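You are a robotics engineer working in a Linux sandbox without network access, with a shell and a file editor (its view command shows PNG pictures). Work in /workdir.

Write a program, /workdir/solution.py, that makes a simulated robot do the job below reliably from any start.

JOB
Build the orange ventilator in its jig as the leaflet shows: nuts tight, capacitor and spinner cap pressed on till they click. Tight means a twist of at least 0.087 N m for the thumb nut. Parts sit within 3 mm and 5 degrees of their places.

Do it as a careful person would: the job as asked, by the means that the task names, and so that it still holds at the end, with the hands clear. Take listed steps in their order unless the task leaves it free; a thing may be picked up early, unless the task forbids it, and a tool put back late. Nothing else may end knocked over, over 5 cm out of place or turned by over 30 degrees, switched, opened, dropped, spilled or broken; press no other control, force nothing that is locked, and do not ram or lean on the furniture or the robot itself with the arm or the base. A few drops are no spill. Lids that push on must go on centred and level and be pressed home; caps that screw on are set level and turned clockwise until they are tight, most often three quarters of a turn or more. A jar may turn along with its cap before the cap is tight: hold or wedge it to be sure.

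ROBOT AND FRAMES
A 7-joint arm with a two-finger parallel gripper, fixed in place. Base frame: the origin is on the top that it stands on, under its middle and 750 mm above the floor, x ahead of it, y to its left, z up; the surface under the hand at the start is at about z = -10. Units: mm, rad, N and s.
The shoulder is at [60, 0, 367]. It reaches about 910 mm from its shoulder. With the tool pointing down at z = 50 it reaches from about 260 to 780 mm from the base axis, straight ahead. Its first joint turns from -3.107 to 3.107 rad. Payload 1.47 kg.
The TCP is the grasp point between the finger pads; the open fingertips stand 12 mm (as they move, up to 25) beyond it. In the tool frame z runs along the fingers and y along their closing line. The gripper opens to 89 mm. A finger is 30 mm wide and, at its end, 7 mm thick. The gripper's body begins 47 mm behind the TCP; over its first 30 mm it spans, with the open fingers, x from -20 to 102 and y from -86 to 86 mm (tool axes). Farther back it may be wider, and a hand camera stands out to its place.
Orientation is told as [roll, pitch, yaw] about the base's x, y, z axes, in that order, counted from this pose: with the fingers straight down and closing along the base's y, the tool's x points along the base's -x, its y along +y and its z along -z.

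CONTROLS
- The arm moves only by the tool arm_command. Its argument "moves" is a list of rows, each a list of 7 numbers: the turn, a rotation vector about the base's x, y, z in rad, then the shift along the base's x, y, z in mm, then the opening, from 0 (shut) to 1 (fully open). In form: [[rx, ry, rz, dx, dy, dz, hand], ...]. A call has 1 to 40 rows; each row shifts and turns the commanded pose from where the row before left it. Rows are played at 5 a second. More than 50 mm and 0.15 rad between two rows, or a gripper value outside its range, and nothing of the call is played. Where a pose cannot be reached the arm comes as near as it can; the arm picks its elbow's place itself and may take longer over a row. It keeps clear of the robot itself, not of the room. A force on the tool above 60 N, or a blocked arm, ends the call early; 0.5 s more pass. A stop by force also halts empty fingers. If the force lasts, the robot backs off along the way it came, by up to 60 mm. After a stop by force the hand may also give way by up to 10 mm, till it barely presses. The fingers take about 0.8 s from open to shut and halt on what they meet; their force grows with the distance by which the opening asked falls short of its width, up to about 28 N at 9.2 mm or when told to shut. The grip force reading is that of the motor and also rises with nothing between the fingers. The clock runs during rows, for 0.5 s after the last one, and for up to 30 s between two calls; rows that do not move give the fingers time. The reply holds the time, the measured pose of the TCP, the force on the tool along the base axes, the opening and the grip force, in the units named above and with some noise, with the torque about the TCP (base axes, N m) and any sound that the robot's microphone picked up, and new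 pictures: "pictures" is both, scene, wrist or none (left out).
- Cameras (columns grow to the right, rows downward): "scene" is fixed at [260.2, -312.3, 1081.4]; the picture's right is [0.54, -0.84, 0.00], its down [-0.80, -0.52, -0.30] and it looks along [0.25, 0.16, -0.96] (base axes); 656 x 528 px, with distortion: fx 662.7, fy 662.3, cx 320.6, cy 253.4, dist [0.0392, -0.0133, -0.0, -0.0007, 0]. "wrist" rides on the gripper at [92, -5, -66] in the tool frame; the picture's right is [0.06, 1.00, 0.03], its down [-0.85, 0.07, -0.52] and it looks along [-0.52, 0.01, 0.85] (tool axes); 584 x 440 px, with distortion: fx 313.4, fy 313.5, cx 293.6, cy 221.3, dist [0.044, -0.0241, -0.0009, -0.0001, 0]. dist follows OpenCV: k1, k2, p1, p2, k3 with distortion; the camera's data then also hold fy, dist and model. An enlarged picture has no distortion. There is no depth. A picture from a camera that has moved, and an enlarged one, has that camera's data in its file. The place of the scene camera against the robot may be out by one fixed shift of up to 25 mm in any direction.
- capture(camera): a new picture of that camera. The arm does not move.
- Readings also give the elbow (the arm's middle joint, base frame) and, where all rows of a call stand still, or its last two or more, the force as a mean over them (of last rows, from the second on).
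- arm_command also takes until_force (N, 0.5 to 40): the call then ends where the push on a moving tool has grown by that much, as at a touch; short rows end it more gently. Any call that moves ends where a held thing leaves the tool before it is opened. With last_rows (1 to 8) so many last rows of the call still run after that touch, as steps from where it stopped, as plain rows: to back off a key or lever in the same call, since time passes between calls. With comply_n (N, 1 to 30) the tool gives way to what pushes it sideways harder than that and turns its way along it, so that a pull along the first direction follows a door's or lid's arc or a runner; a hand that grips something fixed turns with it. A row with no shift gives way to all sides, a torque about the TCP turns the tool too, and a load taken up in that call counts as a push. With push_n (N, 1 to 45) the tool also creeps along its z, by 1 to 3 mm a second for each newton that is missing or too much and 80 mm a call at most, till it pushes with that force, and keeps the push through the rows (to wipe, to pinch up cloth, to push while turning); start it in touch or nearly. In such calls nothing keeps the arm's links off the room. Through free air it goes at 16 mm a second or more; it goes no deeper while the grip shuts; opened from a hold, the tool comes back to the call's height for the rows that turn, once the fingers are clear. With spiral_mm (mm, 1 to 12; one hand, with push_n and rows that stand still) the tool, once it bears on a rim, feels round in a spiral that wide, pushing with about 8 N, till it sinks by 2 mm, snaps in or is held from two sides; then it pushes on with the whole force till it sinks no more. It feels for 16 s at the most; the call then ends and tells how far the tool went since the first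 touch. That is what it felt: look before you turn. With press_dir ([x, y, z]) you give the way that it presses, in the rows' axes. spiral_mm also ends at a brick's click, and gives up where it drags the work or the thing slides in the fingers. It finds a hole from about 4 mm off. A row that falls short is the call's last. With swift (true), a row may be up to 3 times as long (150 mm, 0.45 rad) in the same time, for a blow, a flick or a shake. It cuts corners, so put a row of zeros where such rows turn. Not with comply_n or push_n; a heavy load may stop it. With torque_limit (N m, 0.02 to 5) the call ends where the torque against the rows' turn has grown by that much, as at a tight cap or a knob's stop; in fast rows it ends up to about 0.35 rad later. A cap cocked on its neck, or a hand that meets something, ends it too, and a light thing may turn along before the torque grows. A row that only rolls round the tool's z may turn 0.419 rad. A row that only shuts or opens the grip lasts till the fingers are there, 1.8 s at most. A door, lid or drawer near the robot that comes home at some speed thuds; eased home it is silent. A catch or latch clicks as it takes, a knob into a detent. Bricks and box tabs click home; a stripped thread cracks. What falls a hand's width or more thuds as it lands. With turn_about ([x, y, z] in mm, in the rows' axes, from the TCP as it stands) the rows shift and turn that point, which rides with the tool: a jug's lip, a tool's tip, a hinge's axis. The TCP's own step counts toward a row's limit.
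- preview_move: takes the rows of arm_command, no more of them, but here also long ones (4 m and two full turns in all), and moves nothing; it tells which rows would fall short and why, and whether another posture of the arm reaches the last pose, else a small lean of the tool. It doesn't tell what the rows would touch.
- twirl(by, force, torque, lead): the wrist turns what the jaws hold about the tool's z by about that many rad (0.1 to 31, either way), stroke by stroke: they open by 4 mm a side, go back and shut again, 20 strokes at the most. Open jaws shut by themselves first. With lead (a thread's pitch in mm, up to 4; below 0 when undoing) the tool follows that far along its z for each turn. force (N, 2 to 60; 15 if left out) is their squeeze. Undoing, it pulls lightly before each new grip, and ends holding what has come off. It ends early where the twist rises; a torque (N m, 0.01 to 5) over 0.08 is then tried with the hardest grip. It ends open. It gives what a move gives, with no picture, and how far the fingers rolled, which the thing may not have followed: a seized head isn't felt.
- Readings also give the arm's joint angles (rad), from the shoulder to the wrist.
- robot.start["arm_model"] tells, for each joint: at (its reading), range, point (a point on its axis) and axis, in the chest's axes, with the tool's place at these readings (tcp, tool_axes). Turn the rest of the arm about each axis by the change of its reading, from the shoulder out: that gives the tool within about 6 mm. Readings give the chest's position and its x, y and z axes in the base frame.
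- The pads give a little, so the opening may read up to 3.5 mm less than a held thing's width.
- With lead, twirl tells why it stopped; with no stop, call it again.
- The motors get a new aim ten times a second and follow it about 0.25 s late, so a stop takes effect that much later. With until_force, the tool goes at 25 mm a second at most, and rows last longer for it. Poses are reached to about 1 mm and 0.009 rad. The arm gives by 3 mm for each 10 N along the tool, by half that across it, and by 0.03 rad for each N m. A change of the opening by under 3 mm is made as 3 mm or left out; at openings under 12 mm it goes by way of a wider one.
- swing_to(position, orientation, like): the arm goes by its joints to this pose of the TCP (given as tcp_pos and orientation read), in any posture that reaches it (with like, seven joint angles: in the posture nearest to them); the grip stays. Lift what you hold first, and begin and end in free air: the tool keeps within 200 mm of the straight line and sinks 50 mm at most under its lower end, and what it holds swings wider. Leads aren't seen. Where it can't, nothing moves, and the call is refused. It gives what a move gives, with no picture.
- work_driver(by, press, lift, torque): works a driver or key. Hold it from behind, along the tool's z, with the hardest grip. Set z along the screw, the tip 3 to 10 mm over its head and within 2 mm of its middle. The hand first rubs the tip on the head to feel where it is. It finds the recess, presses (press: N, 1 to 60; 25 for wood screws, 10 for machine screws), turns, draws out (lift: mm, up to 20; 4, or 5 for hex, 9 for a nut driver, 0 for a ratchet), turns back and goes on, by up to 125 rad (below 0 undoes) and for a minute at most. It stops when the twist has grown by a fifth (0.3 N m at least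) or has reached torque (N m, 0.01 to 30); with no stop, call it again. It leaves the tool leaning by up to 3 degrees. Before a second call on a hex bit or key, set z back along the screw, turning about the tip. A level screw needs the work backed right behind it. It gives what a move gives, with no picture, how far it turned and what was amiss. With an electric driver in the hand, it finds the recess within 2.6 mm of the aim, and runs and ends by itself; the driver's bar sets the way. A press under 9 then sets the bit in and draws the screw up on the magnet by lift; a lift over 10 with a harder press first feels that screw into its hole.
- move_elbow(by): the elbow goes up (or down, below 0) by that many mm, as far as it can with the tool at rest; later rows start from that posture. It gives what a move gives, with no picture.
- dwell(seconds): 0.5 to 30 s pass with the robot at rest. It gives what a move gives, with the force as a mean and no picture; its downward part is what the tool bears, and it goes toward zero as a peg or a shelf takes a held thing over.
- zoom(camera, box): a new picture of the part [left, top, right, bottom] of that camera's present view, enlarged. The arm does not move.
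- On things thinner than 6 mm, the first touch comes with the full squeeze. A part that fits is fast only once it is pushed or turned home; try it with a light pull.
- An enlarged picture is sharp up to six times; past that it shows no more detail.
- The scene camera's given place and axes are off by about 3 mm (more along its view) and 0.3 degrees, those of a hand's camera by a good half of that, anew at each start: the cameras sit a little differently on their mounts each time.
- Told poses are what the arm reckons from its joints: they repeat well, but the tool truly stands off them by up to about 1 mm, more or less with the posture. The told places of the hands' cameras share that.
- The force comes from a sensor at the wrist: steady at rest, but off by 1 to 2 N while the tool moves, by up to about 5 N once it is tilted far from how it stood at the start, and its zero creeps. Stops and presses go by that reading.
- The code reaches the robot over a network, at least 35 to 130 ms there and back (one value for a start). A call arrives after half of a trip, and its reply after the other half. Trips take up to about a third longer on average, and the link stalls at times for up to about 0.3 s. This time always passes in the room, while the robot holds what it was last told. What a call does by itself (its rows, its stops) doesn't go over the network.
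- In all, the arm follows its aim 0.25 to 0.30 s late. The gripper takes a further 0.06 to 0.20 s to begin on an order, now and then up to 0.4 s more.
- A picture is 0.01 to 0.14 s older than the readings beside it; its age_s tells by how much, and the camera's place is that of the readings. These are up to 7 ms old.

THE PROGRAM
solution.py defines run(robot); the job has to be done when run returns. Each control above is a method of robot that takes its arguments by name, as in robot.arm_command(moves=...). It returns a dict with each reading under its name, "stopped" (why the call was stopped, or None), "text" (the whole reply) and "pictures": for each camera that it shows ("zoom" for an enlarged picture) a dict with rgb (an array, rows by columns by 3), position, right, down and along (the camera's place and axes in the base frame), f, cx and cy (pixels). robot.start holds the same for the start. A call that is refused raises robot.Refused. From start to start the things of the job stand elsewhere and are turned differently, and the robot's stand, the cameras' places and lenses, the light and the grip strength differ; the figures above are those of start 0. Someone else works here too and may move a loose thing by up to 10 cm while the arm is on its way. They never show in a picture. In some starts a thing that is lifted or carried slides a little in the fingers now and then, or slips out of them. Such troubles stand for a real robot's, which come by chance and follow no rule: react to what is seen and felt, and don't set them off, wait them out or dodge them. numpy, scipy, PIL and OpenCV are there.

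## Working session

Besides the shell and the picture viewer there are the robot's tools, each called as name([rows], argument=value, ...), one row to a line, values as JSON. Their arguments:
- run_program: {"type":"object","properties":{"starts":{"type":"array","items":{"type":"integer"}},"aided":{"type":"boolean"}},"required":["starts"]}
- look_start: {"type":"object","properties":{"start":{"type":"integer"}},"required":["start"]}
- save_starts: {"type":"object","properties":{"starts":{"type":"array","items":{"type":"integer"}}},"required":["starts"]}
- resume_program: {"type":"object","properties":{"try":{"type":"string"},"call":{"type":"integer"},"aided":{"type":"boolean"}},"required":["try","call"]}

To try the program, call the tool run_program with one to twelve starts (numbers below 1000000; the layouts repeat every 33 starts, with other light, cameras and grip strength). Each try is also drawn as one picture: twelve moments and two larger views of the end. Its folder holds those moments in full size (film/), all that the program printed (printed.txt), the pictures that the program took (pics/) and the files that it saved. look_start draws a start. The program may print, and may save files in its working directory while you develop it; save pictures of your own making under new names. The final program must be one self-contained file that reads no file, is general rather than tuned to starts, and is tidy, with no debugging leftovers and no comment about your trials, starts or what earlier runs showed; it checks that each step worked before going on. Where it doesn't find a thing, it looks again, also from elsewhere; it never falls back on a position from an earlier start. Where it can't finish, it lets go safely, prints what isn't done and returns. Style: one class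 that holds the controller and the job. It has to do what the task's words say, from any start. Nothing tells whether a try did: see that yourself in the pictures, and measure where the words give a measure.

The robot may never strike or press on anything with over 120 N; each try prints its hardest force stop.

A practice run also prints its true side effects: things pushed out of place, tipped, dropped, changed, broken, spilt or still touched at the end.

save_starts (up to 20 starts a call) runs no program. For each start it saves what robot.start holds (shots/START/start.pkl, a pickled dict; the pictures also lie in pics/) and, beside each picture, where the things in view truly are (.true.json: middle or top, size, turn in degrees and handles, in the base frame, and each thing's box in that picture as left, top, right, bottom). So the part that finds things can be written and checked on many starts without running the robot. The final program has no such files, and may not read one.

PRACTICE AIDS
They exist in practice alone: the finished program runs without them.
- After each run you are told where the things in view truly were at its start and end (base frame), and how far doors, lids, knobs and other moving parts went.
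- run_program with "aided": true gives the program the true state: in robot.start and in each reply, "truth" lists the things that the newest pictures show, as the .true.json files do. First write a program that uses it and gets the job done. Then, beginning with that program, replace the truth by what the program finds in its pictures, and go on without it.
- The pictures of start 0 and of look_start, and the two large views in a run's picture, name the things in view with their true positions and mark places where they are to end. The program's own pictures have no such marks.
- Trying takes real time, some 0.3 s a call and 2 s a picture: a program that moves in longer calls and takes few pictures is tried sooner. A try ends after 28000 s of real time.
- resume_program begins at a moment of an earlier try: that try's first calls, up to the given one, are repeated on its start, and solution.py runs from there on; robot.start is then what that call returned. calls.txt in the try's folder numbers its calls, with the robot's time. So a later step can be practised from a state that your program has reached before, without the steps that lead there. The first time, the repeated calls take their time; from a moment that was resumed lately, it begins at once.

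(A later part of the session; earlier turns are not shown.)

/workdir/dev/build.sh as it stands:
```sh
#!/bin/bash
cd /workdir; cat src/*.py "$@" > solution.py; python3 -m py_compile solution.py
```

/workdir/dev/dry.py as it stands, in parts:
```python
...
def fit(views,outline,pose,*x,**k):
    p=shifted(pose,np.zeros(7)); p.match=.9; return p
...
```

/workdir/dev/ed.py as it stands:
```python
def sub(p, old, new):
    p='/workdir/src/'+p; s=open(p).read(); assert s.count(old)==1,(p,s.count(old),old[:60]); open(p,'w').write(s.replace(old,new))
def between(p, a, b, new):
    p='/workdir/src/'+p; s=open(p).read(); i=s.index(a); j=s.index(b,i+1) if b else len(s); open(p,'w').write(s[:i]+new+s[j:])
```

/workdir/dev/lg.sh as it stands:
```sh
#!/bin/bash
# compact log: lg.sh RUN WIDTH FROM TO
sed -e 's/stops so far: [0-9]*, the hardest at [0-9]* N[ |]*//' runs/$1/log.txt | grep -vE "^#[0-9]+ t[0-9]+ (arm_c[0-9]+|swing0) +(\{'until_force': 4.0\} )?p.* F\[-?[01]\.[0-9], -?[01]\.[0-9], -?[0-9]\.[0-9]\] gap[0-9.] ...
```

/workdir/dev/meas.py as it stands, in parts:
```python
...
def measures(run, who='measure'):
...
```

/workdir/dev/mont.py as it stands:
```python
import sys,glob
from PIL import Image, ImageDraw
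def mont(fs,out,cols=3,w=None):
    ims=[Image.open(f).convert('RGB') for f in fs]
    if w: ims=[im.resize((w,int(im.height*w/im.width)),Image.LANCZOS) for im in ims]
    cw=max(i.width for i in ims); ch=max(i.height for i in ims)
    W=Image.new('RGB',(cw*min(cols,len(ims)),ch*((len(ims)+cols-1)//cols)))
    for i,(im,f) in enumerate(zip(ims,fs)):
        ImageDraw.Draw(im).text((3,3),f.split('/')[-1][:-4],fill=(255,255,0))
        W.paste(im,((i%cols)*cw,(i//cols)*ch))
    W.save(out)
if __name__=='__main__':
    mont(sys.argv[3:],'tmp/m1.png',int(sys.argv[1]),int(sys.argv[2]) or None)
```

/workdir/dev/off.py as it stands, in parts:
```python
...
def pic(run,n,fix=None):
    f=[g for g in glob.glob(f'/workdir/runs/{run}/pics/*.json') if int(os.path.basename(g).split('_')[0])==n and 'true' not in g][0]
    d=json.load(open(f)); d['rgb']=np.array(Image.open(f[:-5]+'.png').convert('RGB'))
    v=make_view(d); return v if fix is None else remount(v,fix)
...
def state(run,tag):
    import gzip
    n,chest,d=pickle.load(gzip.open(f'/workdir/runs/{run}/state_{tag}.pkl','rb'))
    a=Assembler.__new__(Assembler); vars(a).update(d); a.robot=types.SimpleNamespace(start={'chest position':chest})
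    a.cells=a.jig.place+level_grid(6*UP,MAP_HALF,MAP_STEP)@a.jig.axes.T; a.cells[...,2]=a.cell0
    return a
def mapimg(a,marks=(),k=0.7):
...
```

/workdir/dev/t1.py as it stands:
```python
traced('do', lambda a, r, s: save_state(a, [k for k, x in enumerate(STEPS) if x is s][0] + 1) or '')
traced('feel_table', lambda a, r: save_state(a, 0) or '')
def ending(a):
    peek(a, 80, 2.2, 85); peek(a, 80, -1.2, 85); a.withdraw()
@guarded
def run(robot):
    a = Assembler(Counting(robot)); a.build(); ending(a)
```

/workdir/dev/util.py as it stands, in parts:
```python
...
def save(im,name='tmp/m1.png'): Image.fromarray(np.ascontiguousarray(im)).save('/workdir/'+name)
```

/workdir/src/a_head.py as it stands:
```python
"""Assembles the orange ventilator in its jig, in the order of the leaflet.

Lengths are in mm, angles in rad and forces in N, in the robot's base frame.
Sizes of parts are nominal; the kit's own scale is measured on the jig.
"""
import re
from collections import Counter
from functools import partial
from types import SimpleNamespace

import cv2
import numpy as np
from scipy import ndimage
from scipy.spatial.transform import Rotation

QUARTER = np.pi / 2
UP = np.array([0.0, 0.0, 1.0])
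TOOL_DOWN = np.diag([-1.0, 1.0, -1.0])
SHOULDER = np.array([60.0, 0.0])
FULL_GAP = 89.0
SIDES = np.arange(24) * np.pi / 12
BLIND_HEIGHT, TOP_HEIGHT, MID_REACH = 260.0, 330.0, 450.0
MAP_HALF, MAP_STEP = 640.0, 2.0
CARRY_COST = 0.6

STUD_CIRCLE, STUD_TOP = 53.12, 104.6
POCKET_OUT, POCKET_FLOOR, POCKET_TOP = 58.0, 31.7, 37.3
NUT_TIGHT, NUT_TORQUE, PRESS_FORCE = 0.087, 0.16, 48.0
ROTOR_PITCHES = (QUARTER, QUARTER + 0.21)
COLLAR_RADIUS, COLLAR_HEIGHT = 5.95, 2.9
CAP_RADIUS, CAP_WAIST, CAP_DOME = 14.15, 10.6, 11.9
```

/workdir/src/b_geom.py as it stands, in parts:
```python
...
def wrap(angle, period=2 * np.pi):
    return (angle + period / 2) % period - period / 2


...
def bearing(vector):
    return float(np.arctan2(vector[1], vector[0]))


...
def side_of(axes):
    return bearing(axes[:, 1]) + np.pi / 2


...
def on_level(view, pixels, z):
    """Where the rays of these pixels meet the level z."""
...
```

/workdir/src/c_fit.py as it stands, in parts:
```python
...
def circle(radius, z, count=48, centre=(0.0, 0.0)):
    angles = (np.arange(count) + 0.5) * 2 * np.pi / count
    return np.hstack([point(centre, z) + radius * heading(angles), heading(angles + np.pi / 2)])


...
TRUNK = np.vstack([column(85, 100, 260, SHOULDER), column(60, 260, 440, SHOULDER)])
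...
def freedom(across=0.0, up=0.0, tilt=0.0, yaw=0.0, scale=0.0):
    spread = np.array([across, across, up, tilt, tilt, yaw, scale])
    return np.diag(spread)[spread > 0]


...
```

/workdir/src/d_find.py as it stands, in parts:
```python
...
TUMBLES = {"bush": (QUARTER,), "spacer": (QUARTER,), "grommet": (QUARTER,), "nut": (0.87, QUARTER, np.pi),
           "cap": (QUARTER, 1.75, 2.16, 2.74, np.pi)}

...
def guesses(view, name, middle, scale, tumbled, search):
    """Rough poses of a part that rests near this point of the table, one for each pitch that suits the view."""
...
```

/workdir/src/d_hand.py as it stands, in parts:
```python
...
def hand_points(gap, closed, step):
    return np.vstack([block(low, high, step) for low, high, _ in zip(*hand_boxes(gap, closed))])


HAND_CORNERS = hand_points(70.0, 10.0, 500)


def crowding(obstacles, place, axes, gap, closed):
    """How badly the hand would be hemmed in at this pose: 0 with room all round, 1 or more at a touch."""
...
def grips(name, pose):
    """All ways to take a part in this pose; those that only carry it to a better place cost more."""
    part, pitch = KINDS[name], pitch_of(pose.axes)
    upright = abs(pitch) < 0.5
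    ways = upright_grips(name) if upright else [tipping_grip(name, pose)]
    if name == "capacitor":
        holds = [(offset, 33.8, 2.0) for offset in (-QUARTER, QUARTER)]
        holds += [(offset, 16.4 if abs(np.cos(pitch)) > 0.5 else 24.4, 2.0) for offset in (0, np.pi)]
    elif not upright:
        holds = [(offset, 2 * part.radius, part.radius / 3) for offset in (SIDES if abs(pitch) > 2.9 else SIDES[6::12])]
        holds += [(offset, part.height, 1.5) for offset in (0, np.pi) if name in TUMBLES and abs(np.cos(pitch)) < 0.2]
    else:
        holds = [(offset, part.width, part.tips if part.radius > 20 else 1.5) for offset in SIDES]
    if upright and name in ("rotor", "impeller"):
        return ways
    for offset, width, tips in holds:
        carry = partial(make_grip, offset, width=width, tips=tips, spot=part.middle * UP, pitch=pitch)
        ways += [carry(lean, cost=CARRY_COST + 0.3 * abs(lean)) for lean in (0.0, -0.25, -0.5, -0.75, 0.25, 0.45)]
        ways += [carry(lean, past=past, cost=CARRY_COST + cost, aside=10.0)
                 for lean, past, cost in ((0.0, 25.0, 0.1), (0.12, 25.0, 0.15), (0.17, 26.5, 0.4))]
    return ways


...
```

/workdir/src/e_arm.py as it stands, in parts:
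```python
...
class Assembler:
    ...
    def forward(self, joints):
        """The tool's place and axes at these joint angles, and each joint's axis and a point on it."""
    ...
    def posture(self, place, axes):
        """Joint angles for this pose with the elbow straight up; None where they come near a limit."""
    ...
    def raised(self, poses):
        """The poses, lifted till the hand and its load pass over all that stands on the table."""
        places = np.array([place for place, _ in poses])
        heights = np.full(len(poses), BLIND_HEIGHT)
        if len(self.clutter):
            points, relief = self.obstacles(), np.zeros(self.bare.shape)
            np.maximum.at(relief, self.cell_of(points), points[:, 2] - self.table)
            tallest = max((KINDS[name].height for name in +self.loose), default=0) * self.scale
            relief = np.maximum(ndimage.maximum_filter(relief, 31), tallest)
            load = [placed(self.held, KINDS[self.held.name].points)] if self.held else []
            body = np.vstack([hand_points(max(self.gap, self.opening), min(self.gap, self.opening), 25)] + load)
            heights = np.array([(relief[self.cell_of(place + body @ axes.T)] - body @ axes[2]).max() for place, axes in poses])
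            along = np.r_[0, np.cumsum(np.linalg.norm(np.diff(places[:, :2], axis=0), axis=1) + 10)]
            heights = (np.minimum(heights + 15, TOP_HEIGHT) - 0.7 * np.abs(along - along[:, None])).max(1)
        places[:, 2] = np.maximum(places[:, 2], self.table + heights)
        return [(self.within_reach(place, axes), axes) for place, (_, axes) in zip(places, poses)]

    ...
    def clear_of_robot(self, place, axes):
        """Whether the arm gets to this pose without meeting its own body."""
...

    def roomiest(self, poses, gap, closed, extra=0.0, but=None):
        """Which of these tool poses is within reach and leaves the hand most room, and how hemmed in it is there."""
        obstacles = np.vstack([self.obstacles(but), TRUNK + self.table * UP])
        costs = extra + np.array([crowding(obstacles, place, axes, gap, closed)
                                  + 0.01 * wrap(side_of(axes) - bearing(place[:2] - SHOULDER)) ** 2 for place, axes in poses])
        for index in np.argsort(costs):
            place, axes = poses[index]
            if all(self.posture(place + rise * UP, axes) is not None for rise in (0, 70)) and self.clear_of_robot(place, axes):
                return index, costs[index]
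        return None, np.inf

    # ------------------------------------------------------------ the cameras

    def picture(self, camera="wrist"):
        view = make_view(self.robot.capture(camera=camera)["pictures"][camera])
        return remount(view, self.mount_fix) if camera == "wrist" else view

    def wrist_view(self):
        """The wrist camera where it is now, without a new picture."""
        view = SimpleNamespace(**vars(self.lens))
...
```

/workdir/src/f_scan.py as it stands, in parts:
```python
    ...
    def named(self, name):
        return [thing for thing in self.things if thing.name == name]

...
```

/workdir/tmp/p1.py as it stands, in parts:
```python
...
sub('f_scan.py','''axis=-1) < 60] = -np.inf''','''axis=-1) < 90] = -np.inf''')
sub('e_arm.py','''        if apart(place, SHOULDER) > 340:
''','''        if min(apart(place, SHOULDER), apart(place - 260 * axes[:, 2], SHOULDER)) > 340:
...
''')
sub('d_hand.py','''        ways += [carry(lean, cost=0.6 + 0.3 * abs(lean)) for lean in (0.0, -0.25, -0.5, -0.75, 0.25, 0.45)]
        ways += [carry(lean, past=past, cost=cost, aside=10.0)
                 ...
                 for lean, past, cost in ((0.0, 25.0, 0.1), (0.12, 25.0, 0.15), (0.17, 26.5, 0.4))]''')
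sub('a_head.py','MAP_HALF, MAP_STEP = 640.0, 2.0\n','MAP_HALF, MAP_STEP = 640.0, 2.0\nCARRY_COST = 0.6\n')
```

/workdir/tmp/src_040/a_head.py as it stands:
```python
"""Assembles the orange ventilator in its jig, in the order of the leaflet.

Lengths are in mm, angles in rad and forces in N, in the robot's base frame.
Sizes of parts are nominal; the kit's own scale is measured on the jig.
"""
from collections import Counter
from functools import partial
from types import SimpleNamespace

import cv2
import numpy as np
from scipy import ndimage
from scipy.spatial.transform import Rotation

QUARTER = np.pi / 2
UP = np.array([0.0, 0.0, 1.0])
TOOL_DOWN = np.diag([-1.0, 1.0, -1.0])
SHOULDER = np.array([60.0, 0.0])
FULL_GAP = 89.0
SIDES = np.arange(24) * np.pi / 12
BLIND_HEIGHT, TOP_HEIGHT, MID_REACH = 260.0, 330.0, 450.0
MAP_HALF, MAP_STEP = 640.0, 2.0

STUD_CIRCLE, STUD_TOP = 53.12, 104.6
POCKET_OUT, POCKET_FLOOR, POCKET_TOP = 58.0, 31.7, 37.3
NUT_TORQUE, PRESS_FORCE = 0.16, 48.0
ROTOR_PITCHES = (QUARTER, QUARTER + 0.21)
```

```bash
cd /workdir && dev/lg.sh 048_start38 190 '^#28[0-9] ' '^#320' | head -50; echo; dev/lg.sh 048_start48 190 '^#29[0-9] ' '^#31[0-9]' | head -30
```

```text
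#280 t490 c2 p[584.7,-19.8,151.9] e[0.0,-0.3,0.5] F[-0.3,-0.7,0.1] gap88.9 hardest press of base,trunk or arm so far: 82 N | stops so far: 1
#281 t498 c35 p[556.9,-43.2,290.0] e[0.9,-0.8,0.3] F[-0.3,-0.1,0.1] gap88.9 hardest press of base,trunk or arm so far: 82 N | stops so far: 1
#282 t499 c2 {uf8.0} p[555.7,-42.3,289.8] e[-0.3,0.1,0.1] F[-0.5,-0.3,0.0] gap88.9 hardest press of base,trunk or arm so far: 82 N | stops so far: 1
id size 6 -> None 0.00
#285 t505 c25 p[617.6,-37.8,289.0] e[-0.2,-0.4,-0.7] F[0.0,0.2,-0.1] gap88.9 hardest press of base,trunk or arm so far: 82 N | stops so far: 1
#286 t506 swing0 p[617.4,-37.8,289.0] e[-0.2,0.0,0.0] F[-0.2,0.2,0.1] gap88.9 hardest press of base,trunk or arm so far: 82 N | stops so far: 1
#287 t507 c2 {uf8.0} p[618.4,-37.7,290.3] e[0.6,-0.3,0.6] F[-0.1,0.2,0.1] gap88.9 hardest press of base,trunk or arm so far: 82 N | stops so far: 1
id size 16 -> cap 0.73
id size 6 -> None 0.00
id size 5 -> None 0.00
#292 t515 c25 p[638.5,-71.6,249.2] e[-1.2,0.7,-0.5] F[-0.8,-0.3,0.0] gap88.9 hardest press of base,trunk or arm so far: 82 N | stops so far: 1
#293 t516 c2 {uf8.0} p[640.2,-72.9,250.2] e[0.5,-0.6,0.5] F[-0.5,-0.5,-0.1] gap88.9 hardest press of base,trunk or arm so far: 82 N | stops so far: 1
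#295 t522 c25 p[672.4,-50.4,164.7] e[-0.5,0.6,0.6] F[-0.5,-0.9,0.1] gap67.7 hardest press of base,trunk or arm so far: 82 N | stops so far: 1
#296 t526 c9 {uf8.0} p[673.2,-51.1,87.1] e[0.3,-0.1,-0.9] F[-0.1,-0.4,0.0] gap67.7 hardest press of base,trunk or arm so far: 82 N | stops so far: 1
f37 measure cap m0.76 [0.2 2.33 0. ] turn [ 0. 0. -22.] 
#298 t527 c2 p[671.9,-51.4,147.2] e[-1.3,-0.3,-1.3] F[-0.5,-0.2,-0.3] gap67.7 hardest press of base,trunk or arm so far: 82 N | stops so far: 1
#299 t535 c32 p[674.2,-51.4,163.9] e[1.8,-1.4,1.6] F[-0.1,-0.4,0.0] gap67.7 q3=-0.6 hardest press of base,trunk or arm so far: 82 N | stops so far: 1
#300 t536 c2 p[674.6,-51.1,181.1] e[0.4,0.3,-0.7] F[-0.3,-0.3,0.0] gap67.7 q3=-0.6 hardest press of base,trunk or arm so far: 82 N | stops so far: 1
#301 t537 swing0 p[674.7,-51.6,181.6] e[0.1,-0.5,0.5] F[-0.3,-0.7,0.2] gap67.7 hardest press of base,trunk or arm so far: 82 N | stops so far: 1
#302 t542 c11 {uf8.0} p[672.4,-49.1,87.1] e[0.0,0.9,-0.8] F[-0.1,-0.4,0.0] gap67.7 hardest press of base,trunk or arm so far: 82 N | stops so far: 1
f38 measure cap m0.87 [ 0.7 -0.26 -0. ] turn [ 0. -0. -5.] 
#304 t544 c4 {uf4.0} p[672.8,-50.4,58.5] e[-0.1,0.1,0.6] F[-0.3,-0.4,0.0] gap39.6 hardest press of base,trunk or arm so far: 82 N | stops so far: 1
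#305 t546 c7 {uf3.0} p[673.8,-50.6,42.9] e[0.9,-0.1,15.1] F[-0.3,-0.5,0.1] gap39.6 hardest press of base,trunk or arm so far: 82 N | stops so far: 1 | st 6: F
!! TROUBLE the fingers met something over the cap
#306 t547 c5 p[673.2,-50.6,72.7] e[-0.6,0.0,-0.2] F[0.0,-0.2,-0.1] gap39.6 hardest press of base,trunk or arm so far: 82 N | stops so far: 1
#307 t550 c3 p[673.2,-50.9,174.5] e[0.0,-0.3,-1.0] F[-0.1,-0.6,-0.2] gap88.9 hardest press of base,trunk or arm so far: 82 N | stops so far: 1
#308 t554 c18 p[640.1,-70.0,249.8] e[-0.5,0.3,0.1] F[-0.6,0.1,0.0] gap88.9 q3=0.6 hardest press of base,trunk or arm so far: 82 N | stops so far: 1
#309 t555 swing0 p[639.9,-70.4,249.4] e[-0.2,-0.4,-0.4] F[-0.7,-0.4,-0.1] gap88.9 hardest press of base,trunk or arm so far: 82 N | stops so far: 1
#310 t556 c2 {uf8.0} p[640.9,-70.0,249.3] e[0.3,0.3,-0.4] F[-0.7,-0.2,0.1] gap88.9 hardest press of base,trunk or arm so far: 82 N | stops so far: 1
#312 t562 c21 p[673.3,-51.0,172.3] e[0.4,-0.5,0.0] F[0.1,-0.7,-0.1] gap68.0 hardest press of base,trunk or arm so far: 82 N | stops so far: 1
#313 t566 c10 {uf8.0} p[673.3,-49.5,88.0] e[0.4,1.0,0.0] F[-0.2,-0.4,0.3] gap68.0 hardest press of base,trunk or arm so far: 82 N | stops so far: 1
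f39 measure cap m0.96 [-0.62 0.58 0. ] turn [-0. 0. 0.2] 
#315 t568 c4 {uf4.0} p[671.8,-49.5,58.0] e[-0.4,0.4,-0.1] F[-0.2,-0.4,0.0] gap40.0 hardest press of base,trunk or arm so far: 82 N | stops so far: 1
#316 t570 c7 {uf3.0} p[672.3,-49.9,40.7] e[0.1,0.0,12.8] F[-0.3,-0.2,-0.1] gap40.0 hardest press of base,trunk or arm so far: 82 N | stops so far: 1 | st 6: F
!! TROUBLE the fingers met something over the cap
#317 t572 c4 p[673.0,-50.2,71.3] e[0.7,-0.3,0.6] F[0.0,-0.3,0.1] gap40.0 hardest press of base,trunk or arm so far: 82 N | stops so far: 1
#318 t573 c3 p[672.7,-50.7,175.6] e[-0.3,-0.5,0.2] F[-0.1,-0.5,0.1] gap88.9 hardest press of base,trunk or arm so far: 82 N | stops so far: 1
#319 t578 c21 p[640.9,-68.6,249.6] e[0.9,1.1,-0.1] F[-0.7,-0.3,-0.2] gap88.9 hardest press of base,trunk or arm so far: 82 N | stops so far: 1
#320 t579 c2 {uf8.0} p[639.7,-70.6,249.6] e[-0.3,-0.9,-0.1] F[-0.7,-0.1,0.1] gap88.9 hardest press of base,trunk or arm so far: 82 N | stops so far: 1

#293 t564 c2 {uf8.0} p[567.9,471.1,257.1] e[-0.5,-1.2,-0.2] F[0.5,-0.2,0.0] gap88.3 
#296 t574 c8 {uf8.0} p[608.1,451.5,85.0] e[0.1,-0.8,0.4] F[-0.2,-0.2,0.1] gap68.3 
f39 measure cap m0.92 [-0.62 -0.74 -0. ] 
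#299 t578 c7 {uf3.0} p[602.1,448.7,37.1] e[3.4,2.2,11.7] F[0.0,0.0,0.2] gap39.7 st 7: F
!! TROUBLE the fingers met something over the cap
#303 t586 c2 {uf8.0} p[567.9,471.1,256.5] e[0.1,-0.4,-0.8] F[0.4,-0.1,0.3] gap88.8 
#306 t595 c8 {uf8.0} p[607.9,450.6,84.1] e[0.6,-0.9,-0.5] F[0.0,0.0,0.3] gap68.0 
f40 measure cap m0.96 [0.53 0.36 0. ] 
#309 t600 c8 {uf3.0} p[602.9,449.3,37.0] e[3.7,2.4,11.6] F[-0.1,-0.1,1.0] gap40.0 st 7: F
!! TROUBLE the fingers met something over the cap
#313 t608 c2 {uf8.0} p[568.3,472.2,257.2] e[-0.0,0.3,-0.1] F[0.5,-0.2,0.4] gap88.8 
```

```bash
cd /workdir && grep -n "hardest press" runs/048_start38/log.txt | head -1 | cut -c1-400; n=$(grep -n "hardest press" runs/048_start38/log.txt | head -1 | cut -d: -f1); sed -n "$((n-6)),$((n+3))p" runs/048_start38/log.txt | cut -c1-260; grep -E "^#(305|316) " runs/048_start38/log.txt | cut -c1-420; grep -l "hardest press" runs/0[3-4]*/log.txt; ls runs/048_start38 | head -20
```

```text
135:#138 t234 arm_c4 {'until_force': 4.0} p[413.3, 235.7, 82.3] e[3.9,-1.0,25.3] r[1,1,7] F[-0.9, -0.3, 0.1] gap39.2 gf0.1 q3=0.1 the forearm leant on something, up to 85 N | hardest press of base, trunk or arm so far: 82 N | stops so far: 1 | stopped in row 3: the arm was blocked (forearm on something outside); the commanded pose is now the measured one
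#132 t221 arm_c3  p[426.2, 249.9, 154.9] e[-0.6,0.2,0.7] r[-2,-3,-4] F[0.2, -0.2, 0.2] gap67.3 gf0.0 q3=0.1 
#133 t224 arm_c11  p[410.9, 235.1, 152.2] e[1.1,-0.5,-0.3] r[0,-2,-1] F[-0.9, -0.5, -0.1] gap67.3 gf0.0 q3=0.9 
#134 t225 arm_c2  p[410.8, 235.8, 187.9] e[-0.1,0.7,-0.0] r[0,-2,0] F[-0.9, -0.6, -0.1] gap67.3 gf0.1 q3=1.1 
#135 t227 swing0  p[411.2, 235.7, 187.8] e[0.4,-0.1,-0.1] r[1,-1,2] F[-0.9, -0.4, -0.1] gap67.3 gf0.1 q3=0.1 
#136 t232 arm_c12 {'until_force': 8.0} p[409.3, 235.1, 86.1] e[-0.5,-0.5,-1.0] r[1,1,3] F[-0.9, -0.4, -0.1] gap67.3 gf0.1 q3=0.1 
  f13 measure cap m0.92 at [431.83 256.11   8.64] moved [-0.26  1.09  0.  ] turn [ 0.   0.  -0.2] s0.985 
#138 t234 arm_c4 {'until_force': 4.0} p[413.3, 235.7, 82.3] e[3.9,-1.0,25.3] r[1,1,7] F[-0.9, -0.3, 0.1] gap39.2 gf0.1 q3=0.1 the forearm leant on something, up to 85 N | hardest press of base, trunk or arm so far: 82 N | stops so far: 1 | stopped in row 3: th
  !! TROUBLE the fingers met something over the cap
#139 t236 arm_c4  p[413.3, 235.7, 112.5] e[0.0,0.0,0.2] r[1,1,7] F[-0.9, -0.3, 0.1] gap39.2 gf0.0 q3=0.1 hardest press of base, trunk or arm so far: 82 N | stops so far: 1
#140 t237 arm_c1  p[413.2, 236.0, 152.4] e[-0.1,0.3,0.1] r[3,-3,7] F[-0.7, -0.5, 0.0] gap88.9 gf0.0 q3=0.1 hardest press of base, trunk or arm so far: 82 N | stops so far: 1
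#305 t546 arm_c7 {'until_force': 3.0} p[673.8, -50.6, 42.9] e[0.9,-0.1,15.1] r[4,4,5] F[-0.3, -0.5, 0.1] gap39.6 gf0.0 q3=-0.1 hardest press of base, trunk or arm so far: 82 N | stops so far: 1 | stopped in row 6: the force on the tool changed by as much as was asked; the commanded pose now lies on the row's line, as far along as the tool got
#316 t570 arm_c7 {'until_force': 3.0} p[672.3, -49.9, 40.7] e[0.1,0.0,12.8] r[-1,2,0] F[-0.3, -0.2, -0.1] gap40.0 gf0.0 q3=-0.0 hardest press of base, trunk or arm so far: 82 N | stops so far: 1 | stopped in row 6: the force on the tool changed by as much as was asked; the commanded pose now lies on the row's line, as far along as the tool got
runs/048_start38/log.txt
calls.txt
f001.jpg
f002.jpg
f003.jpg
f004.jpg
f005.jpg
f006.jpg
f007.jpg
f008.jpg
f009.jpg
f010.jpg
f011.jpg
f012.jpg
f013.jpg
f014.jpg
f015.jpg
f016.jpg
f017.jpg
f018.jpg
f019.jpg
```

```bash
cd /workdir && sed -n "/^#9[0-9] /,/^#140 /p" runs/048_start38/log.txt | grep -E "took|measure|TROUBLE|set_down|put|spot" | cut -c1-200; cat > tmp/c5.py <<'E'
exec(open('/workdir/dev/off.py').read())
a=state('048_start38',0)
print(a.jig.place,np.degrees(bearing(a.jig.axes[:,0])),a.bounds,(np.array([431.8,256,0])-a.jig.place)@a.jig.axes,[(t.pose.place) for t in a.named('rotor')])
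Image.fromarray(mapimg(a,[np.array([431.8,256,0]),np.array([60.,0,0])])).save('/workdir/tmp/map.png')
E
python3 tmp/c5.py; python3 dev/mont.py 3 500 tmp/map.png runs/048_start38/pics/000_scene.png runs/048_start38/f038.jpg runs/048_start38/f039.jpg runs/048_start48/f039.jpg  $(ls runs/048_start38/film/* | sed -n 3p); ls runs/048_start38/film | head -3
```

```text
  f6 measure cap m0.83 at [664.98 -43.84   8.71] moved [ 1.23  1.39 -1.7 ] turn [6.7 7.8 8.1] s0.976 
  f7 measure cap m0.51 at [664.27 -45.05  10.4 ] moved [-0.7  -1.21  1.69] turn [-6.7 -7.8 -8.2] s0.979 
  f8 measure cap m0.85 at [665.15 -43.87   8.7 ] moved [ 0.88  1.18 -1.69] turn [6.7 7.8 8.4] s0.978 
  f9 measure cap m0.51 at [665.15 -43.39   8.7 ] moved [-0.01  0.49 -0.  ] turn [0. 0. 4.] s0.973 
  !! TROUBLE the fingers did not close on the cap
  f10 measure cap m0.50 at [603.71  -9.66  13.87] moved [-0.15  0.74  0.  ] turn [ 0.   0.  -1.3] s0.977 
  took cap off 90 lean -0.36 tips 1.5 pitch 1.5707963267948966 gap 27.4 held [12.42 -0.14 16.76]
  f13 measure cap m0.92 at [431.83 256.11   8.64] moved [-0.26  1.09  0.  ] turn [ 0.   0.  -0.2] s0.985 
#138 t234 arm_c4 {'until_force': 4.0} p[413.3, 235.7, 82.3] e[3.9,-1.0,25.3] r[1,1,7] F[-0.9, -0.3, 0.1] gap39.2 gf0.1 q3=0.1 the forearm leant on something, up to 85 N | hardest press of base, trunk 
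  !! TROUBLE the fingers met something over the cap
[ 511.48 -135.71   -4.96] -141.2333188329571 (array([-372., -612.]), array([ inf, 640.])) [-183.14 -355.31    4.96] [array([222.11,  44.86,  -4.96])]
00_0s.png
01_43s.png
02_101s.png
```

View /workdir/tmp/m1.png

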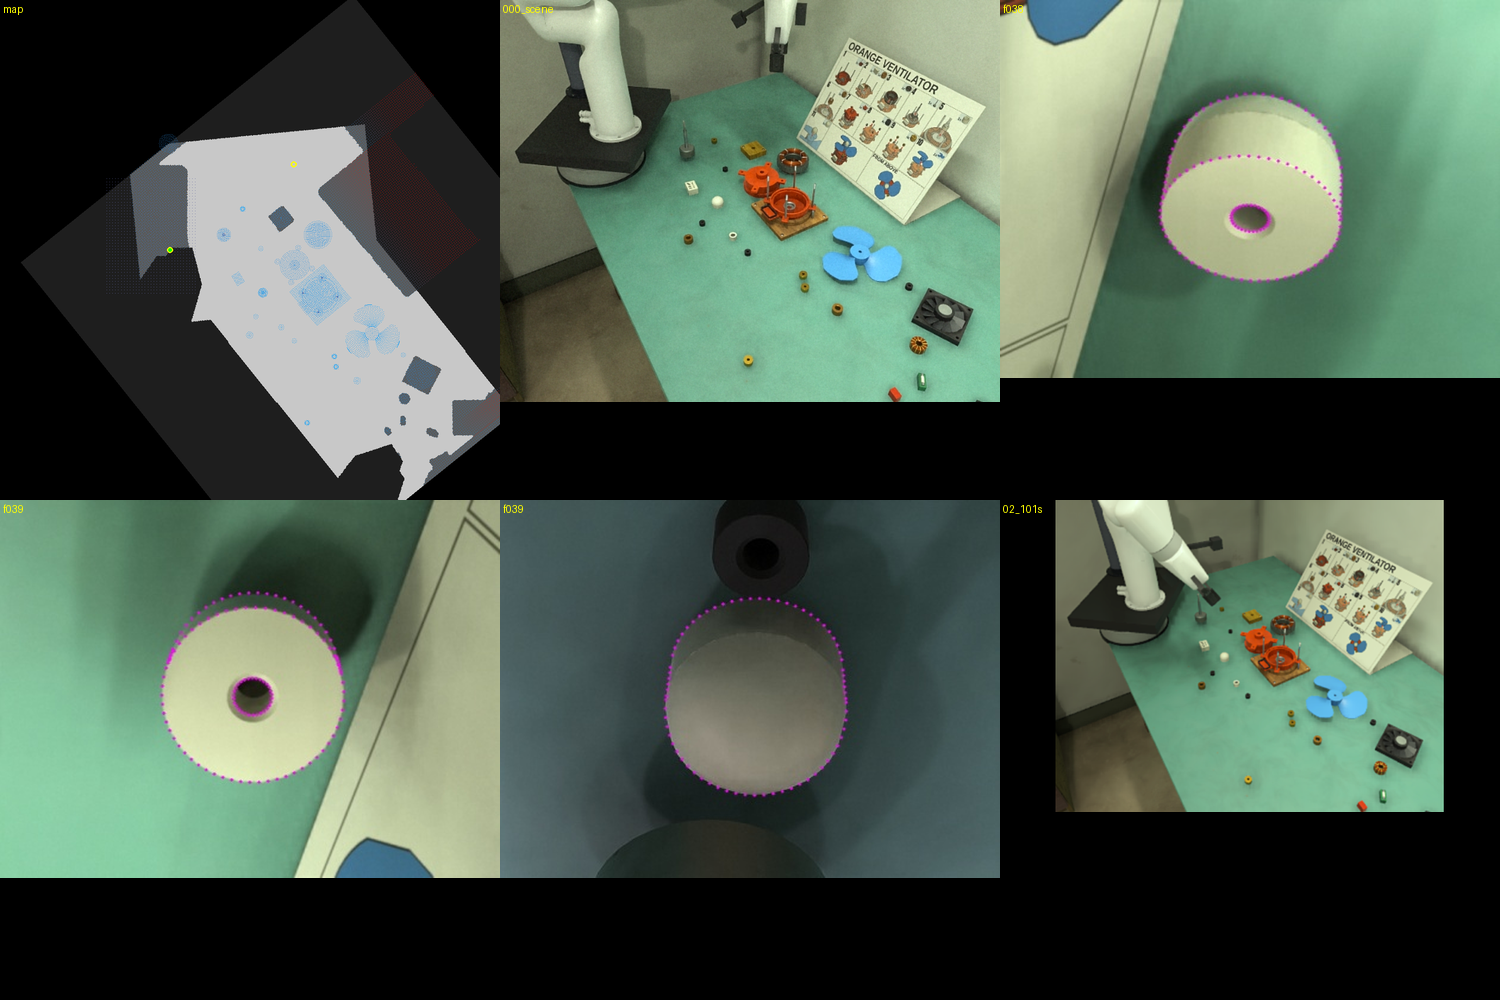

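```bash
cd /workdir && sed -n '/^def tool_of/,$p' dev/off.py; cat > tmp/c6.py <<'E'
exec(open('/workdir/dev/off.py').read())
exec(open('/workdir/dev/meas.py').read().split("if __name__")[0].split('\n',1)[1])
run='048_start38'; a=state(run,0)
r=[r for r in measures(run) if r['f']==13][0]
v=pic(run,r['k']); axes=v.axes@a.lens_axes.T; tcp=v.eye-axes@a.lens_place
print(tcp,axes[:,2],np.degrees(np.arccos(-axes[2,2])))
q=a.posture(tcp,axes); print(q); at,now,lines,points=a.forward(q); print(points,lines); print((points-tcp)@axes)
print((points-a.jig.place)@a.jig.axes)
E
python3 tmp/c6.py; ls runs/048_start38/film; grep -n "thud" runs/048_start38/log.txt | cut -c1-100 | head
```

```text
def tool_of(a,run,k):
    v=pic(run,k); ax=v.axes@a.lens_axes.T; return v.eye-ax@a.lens_place, ax
[409.4  235.39  86.53] [ 0.61  0.54 -0.57] 54.9147213243925
[ 0.47  0.9   0.    2.7  -0.21 -1.41 -0.11]
[[ 60.     0.   367.  ]
 [ 60.     0.   367.  ]
 [265.49 103.22 548.65]
 [294.61 117.82 507.46]
 [219.27  79.98 166.59]
 [219.27  79.98 166.59]
 [317.31 154.46 172.61]] [[ 0.    0.    1.  ]
 [-0.45  0.89  0.  ]
 [ 0.7   0.35  0.62]
 [-0.45  0.89 -0.  ]
 [-0.4  -0.2  -0.89]
 [-0.61  0.79  0.09]
 [ 0.61  0.54 -0.57]]
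[[ -10.81  -53.54 -503.16]
 [ -10.81  -53.54 -503.16]
 [ 265.8     4.21 -425.48]
 [ 250.22   12.45 -376.01]
 [ -75.59   -8.55 -246.84]
 [ -75.59   -8.55 -246.84]
 [  -0.06    0.08 -149.8 ]]
[[ 267.05 -388.51  371.96]
 [ 267.05 -388.51  371.96]
 [  42.2  -340.32  553.61]
 [  10.35 -333.47  512.42]
 [  92.78 -351.14  171.55]
 [  92.78 -351.14  171.55]
 [ -30.29 -347.83  177.57]]
00_0s.png
01_43s.png
02_101s.png
03_151s.png
04_214s.png
05_342s.png
06_480s.png
07_736s.png
08_863s.png
09_1022s.png
10_1261s.png
11_1411s.png
```

```bash
cd /workdir && python3 dev/mont.py 5 300 runs/048_start38/f00[6-9].jpg runs/048_start38/f010.jpg $(grep -B3 "did not close" runs/048_start48/log.txt | grep -o "^  f[0-9]*" | awk '{printf "runs/048_start48/f%03d.jpg ", substr($1,2)}'); dev/lg.sh 048_start38 150 '^  f9 ' 'f10 ' | head -8;  grep -B8 "did not close" runs/048_start48/log.txt | cut -c1-170;  grep -B12 "spacer is not where" runs/048_start33/log.txt | grep -v "^#" | cut -c1-170
```

```text
f9 measure cap m0.51 [-0.01 0.49 -0. ] turn [0. 0. 4.] 
#104 t168 c9 {uf3.0} p[652.0,-47.7,21.7] e[-0.4,-0.5,-0.3] F[-0.2,-0.5,0.3] gap33.5 
!! TROUBLE the fingers did not close on the cap
#111 t183 c4 {uf8.0} p[635.3,-66.5,249.1] e[-0.5,-0.8,-0.6] F[-0.6,-0.3,0.1] gap88.9 
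id size 14 -> cap 0.73
#115 t192 c7 {uf8.0} p[615.5,-22.6,91.6] e[0.4,-0.1,-0.7] F[-0.3,-0.1,0.2] gap67.7 
f10 measure cap m0.50 [-0.15 0.74 0. ] turn [ 0. 0. -1.3] 
#68 t102 arm_c3 {'until_force': 8.0} p[708.9, 210.0, 256.7] e[0.0,0.1,-0.6] r[-1,2,-3] F[0.5, 0.1, 0.0] gap88.3 gf0.0 q3=-0.0 
#70 t107 arm_c13  p[730.6, 179.4, 152.1] e[-0.5,-0.5,-0.3] r[2,1,-1] F[-0.4, 0.2, 0.0] gap68.3 gf0.0 q3=0.3 
#71 t108 swing0  p[731.2, 179.1, 152.5] e[0.6,-0.3,0.4] r[-2,-1,-2] F[-0.5, 0.2, 0.6] gap68.3 gf0.1 q3=0.0 
#72 t112 arm_c8 {'until_force': 8.0} p[730.3, 179.8, 83.5] e[-0.8,-0.1,-1.1] r[-2,1,0] F[-0.2, 0.2, 0.2] gap68.3 gf0.1 q3=0.0 
  f4 measure cap m0.96 at [730.55 179.77  -1.26] moved [-0.55 -0.15  0.  ] turn [ 0.  0. -0.] s1.009 
#74 t114 arm_c4 {'until_force': 4.0} p[730.6, 179.9, 55.1] e[0.0,0.1,0.5] r[-2,1,0] F[-0.2, 0.0, -0.1] gap40.5 gf0.2 q3=0.0 
#75 t116 arm_c7 {'until_force': 3.0} p[730.9, 179.9, 26.3] e[0.3,0.1,-0.1] r[-2,1,0] F[-0.3, 0.1, 0.3] gap40.5 gf0.0 q3=0.0 
#76 t118 arm_c1  p[730.9, 179.9, 26.3] e[0.0,0.0,0.0] r[-2,1,0] F[-0.2, -0.2, 0.1] gap0.0 gf19.2 q3=0.0 
  !! TROUBLE the fingers did not close on the cap
== STEP spacer spacer
  f72 measure spacer m0.00 at [ 652.04 -395.18   -9.67] moved [0. 0. 0.] turn [0. 0. 0.] s1.008 true-est [ 48.  -74.8  -0. ] tilt 0 foot -10.0
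  !! TROUBLE the spacer is not where it was
```

View /workdir/tmp/m1.png

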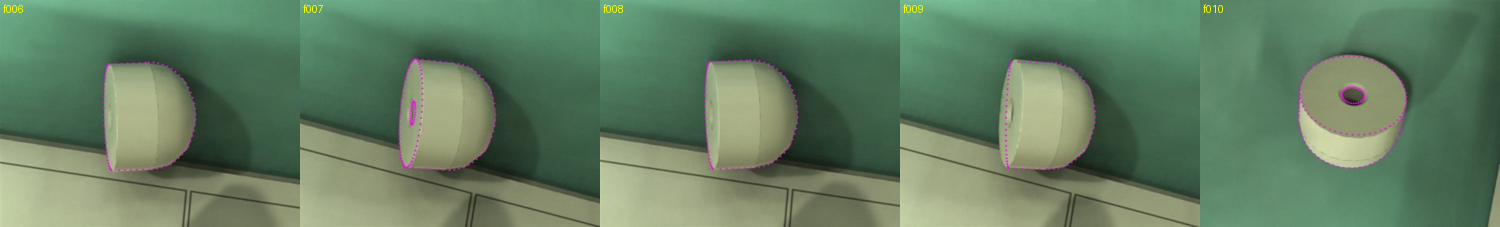

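```bash
cd /workdir && cat > tmp/c6.py <<'E'
exec(open('/workdir/dev/off.py').read())
exec(open('/workdir/dev/meas.py').read().split("if __name__")[0].split('\n',1)[1])
run='048_start38'
r=[r for r in measures(run) if r['f']==10][0]
v=pic(r['run'],r['k'],r['fix']); mid=on_level(v,np.array(v.rgb.shape[1::-1])/2,r['table']+6); mid[2]=r['table']
for g in guesses(v,'cap',mid,r['scale'],True,10):
    p=fit([v],cap_outline,g,freedom(across=3,yaw=.1,scale=.02,tilt=.15),search=10); print(np.arccos(p.axes[2,2]),p.match)
E
python3 tmp/c6.py; python3 - <<'E'
exec(open('/workdir/dev/ed.py').read())
between('e_arm.py','    def roomiest(','    # ------------------------------------------------------------ the cameras','''    def arm_fits(self, place, axes, obstacles):
        """Whether the arm can come down to this pose with its wrist and forearm clear of the obstacles."""
        postures = [self.posture(place + rise * UP, axes) for rise in (0, 70)]
        if any(joints is None for joints in postures):
            return False
        elbow, wrist = self.forward(postures[0])[3][3:5]
        return cdist(np.linspace(elbow, wrist, 9), obstacles).min() > ARM_RADIUS + 12 and self.clear_of_robot(place, axes)

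    def roomiest(self, poses, gap, closed, extra=0.0, but=None):
        """Which of these tool poses is within reach and leaves the hand most room, and how hemmed in it is there."""
        obstacles = self.obstacles(but)
        with_robot = np.vstack([obstacles, TRUNK + self.table * UP])
        costs = extra + np.array([crowding(with_robot, place, axes, gap, closed)
                                  + 0.01 * wrap(side_of(axes) - bearing(place[:2] - SHOULDER)) ** 2 for place, axes in poses])
        for index in np.argsort(costs):
            if self.arm_fits(*poses[index], obstacles):
                return index, costs[index]
        return None, np.inf

''')
sub('a_head.py','from scipy.spatial.transform','from scipy.spatial.distance import cdist\nfrom scipy.spatial.transform')
sub('a_head.py','FULL_GAP = 89.0','FULL_GAP, ARM_RADIUS = 89.0, 55.0')
sub('d_hand.py','HAND_CORNERS = hand_points(70.0, 10.0, 500)\n','HAND_CORNERS = hand_points(70.0, 10.0, 500)\nWRIST_SWEEP = circle(70 + ARM_RADIUS, -220.0)[:, :3]\n')
sub('e_arm.py','min(self.gap, self.opening), 25)] + load)','min(self.gap, self.opening), 25), WRIST_SWEEP] + load)')
sub('d_hand.py','(SIDES if abs(pitch) > 2.9 else','(SIDES if abs(pitch) > 2.5 else')
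E
cat dev/dry.py | head -40
```

```text
2.215075244722524 0.9007633587786259
2.6876429481323725 0.6793893129770993
# dry run: ideal arm, survey from recorded pictures, then fits that always agree -> catches Python errors
exec(open('/workdir/dev/replay.py').read())
r=Replay('023_start0',0); a=Assembler(r); a.find_jig()

a.survey()
last=r.last
r.pic=lambda key: {'pictures':{key:dict(json.load(open(last)),rgb=np.zeros((440,584,3),np.uint8))}}
def fit(views,outline,pose,*x,**k):
    p=shifted(pose,np.zeros(7)); p.match=.9; return p
def read_label(v,p): return p,True
Assembler.scan=lambda s,t,h,*x,**k: s.look_down(t,h,0)
AC=r.arm_command
def ac(moves,**k):
    out=AC(moves); out['text']='heard: snap'
    if moves[-1][6]==0 and W: out['finger_gap']=W[0]
    assert all(np.linalg.norm(m[3:6])<=50 and np.linalg.norm(m[:3])<=.15 for m in moves)
    return out
r.arm_command=ac; W=[]
r.twirl=lambda **k: dict(r.r,text='rose to the torque')
BG=Assembler.best_grip
def bg(s,t):
    w,c=BG(s,t)
    if w and any(t is x for x in s.things): W[:]=[w.width*s.scale]; print('  grip',t.name,round(np.degrees(wrap(w.offset))),round(w.lean,2),w.pitch,round(c,2))
    return w,c
Assembler.best_grip=bg
for st in STEPS: a.do(st)
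```

```bash
cd /workdir && sed -i 's/(QUARTER, 1.75, 2.16, 2.74, np.pi)/(QUARTER, 1.75, 2.21, 2.74, np.pi)/' src/d_find.py && dev/build.sh dev/harness.py dev/t1.py
```

```text
(no output)
```

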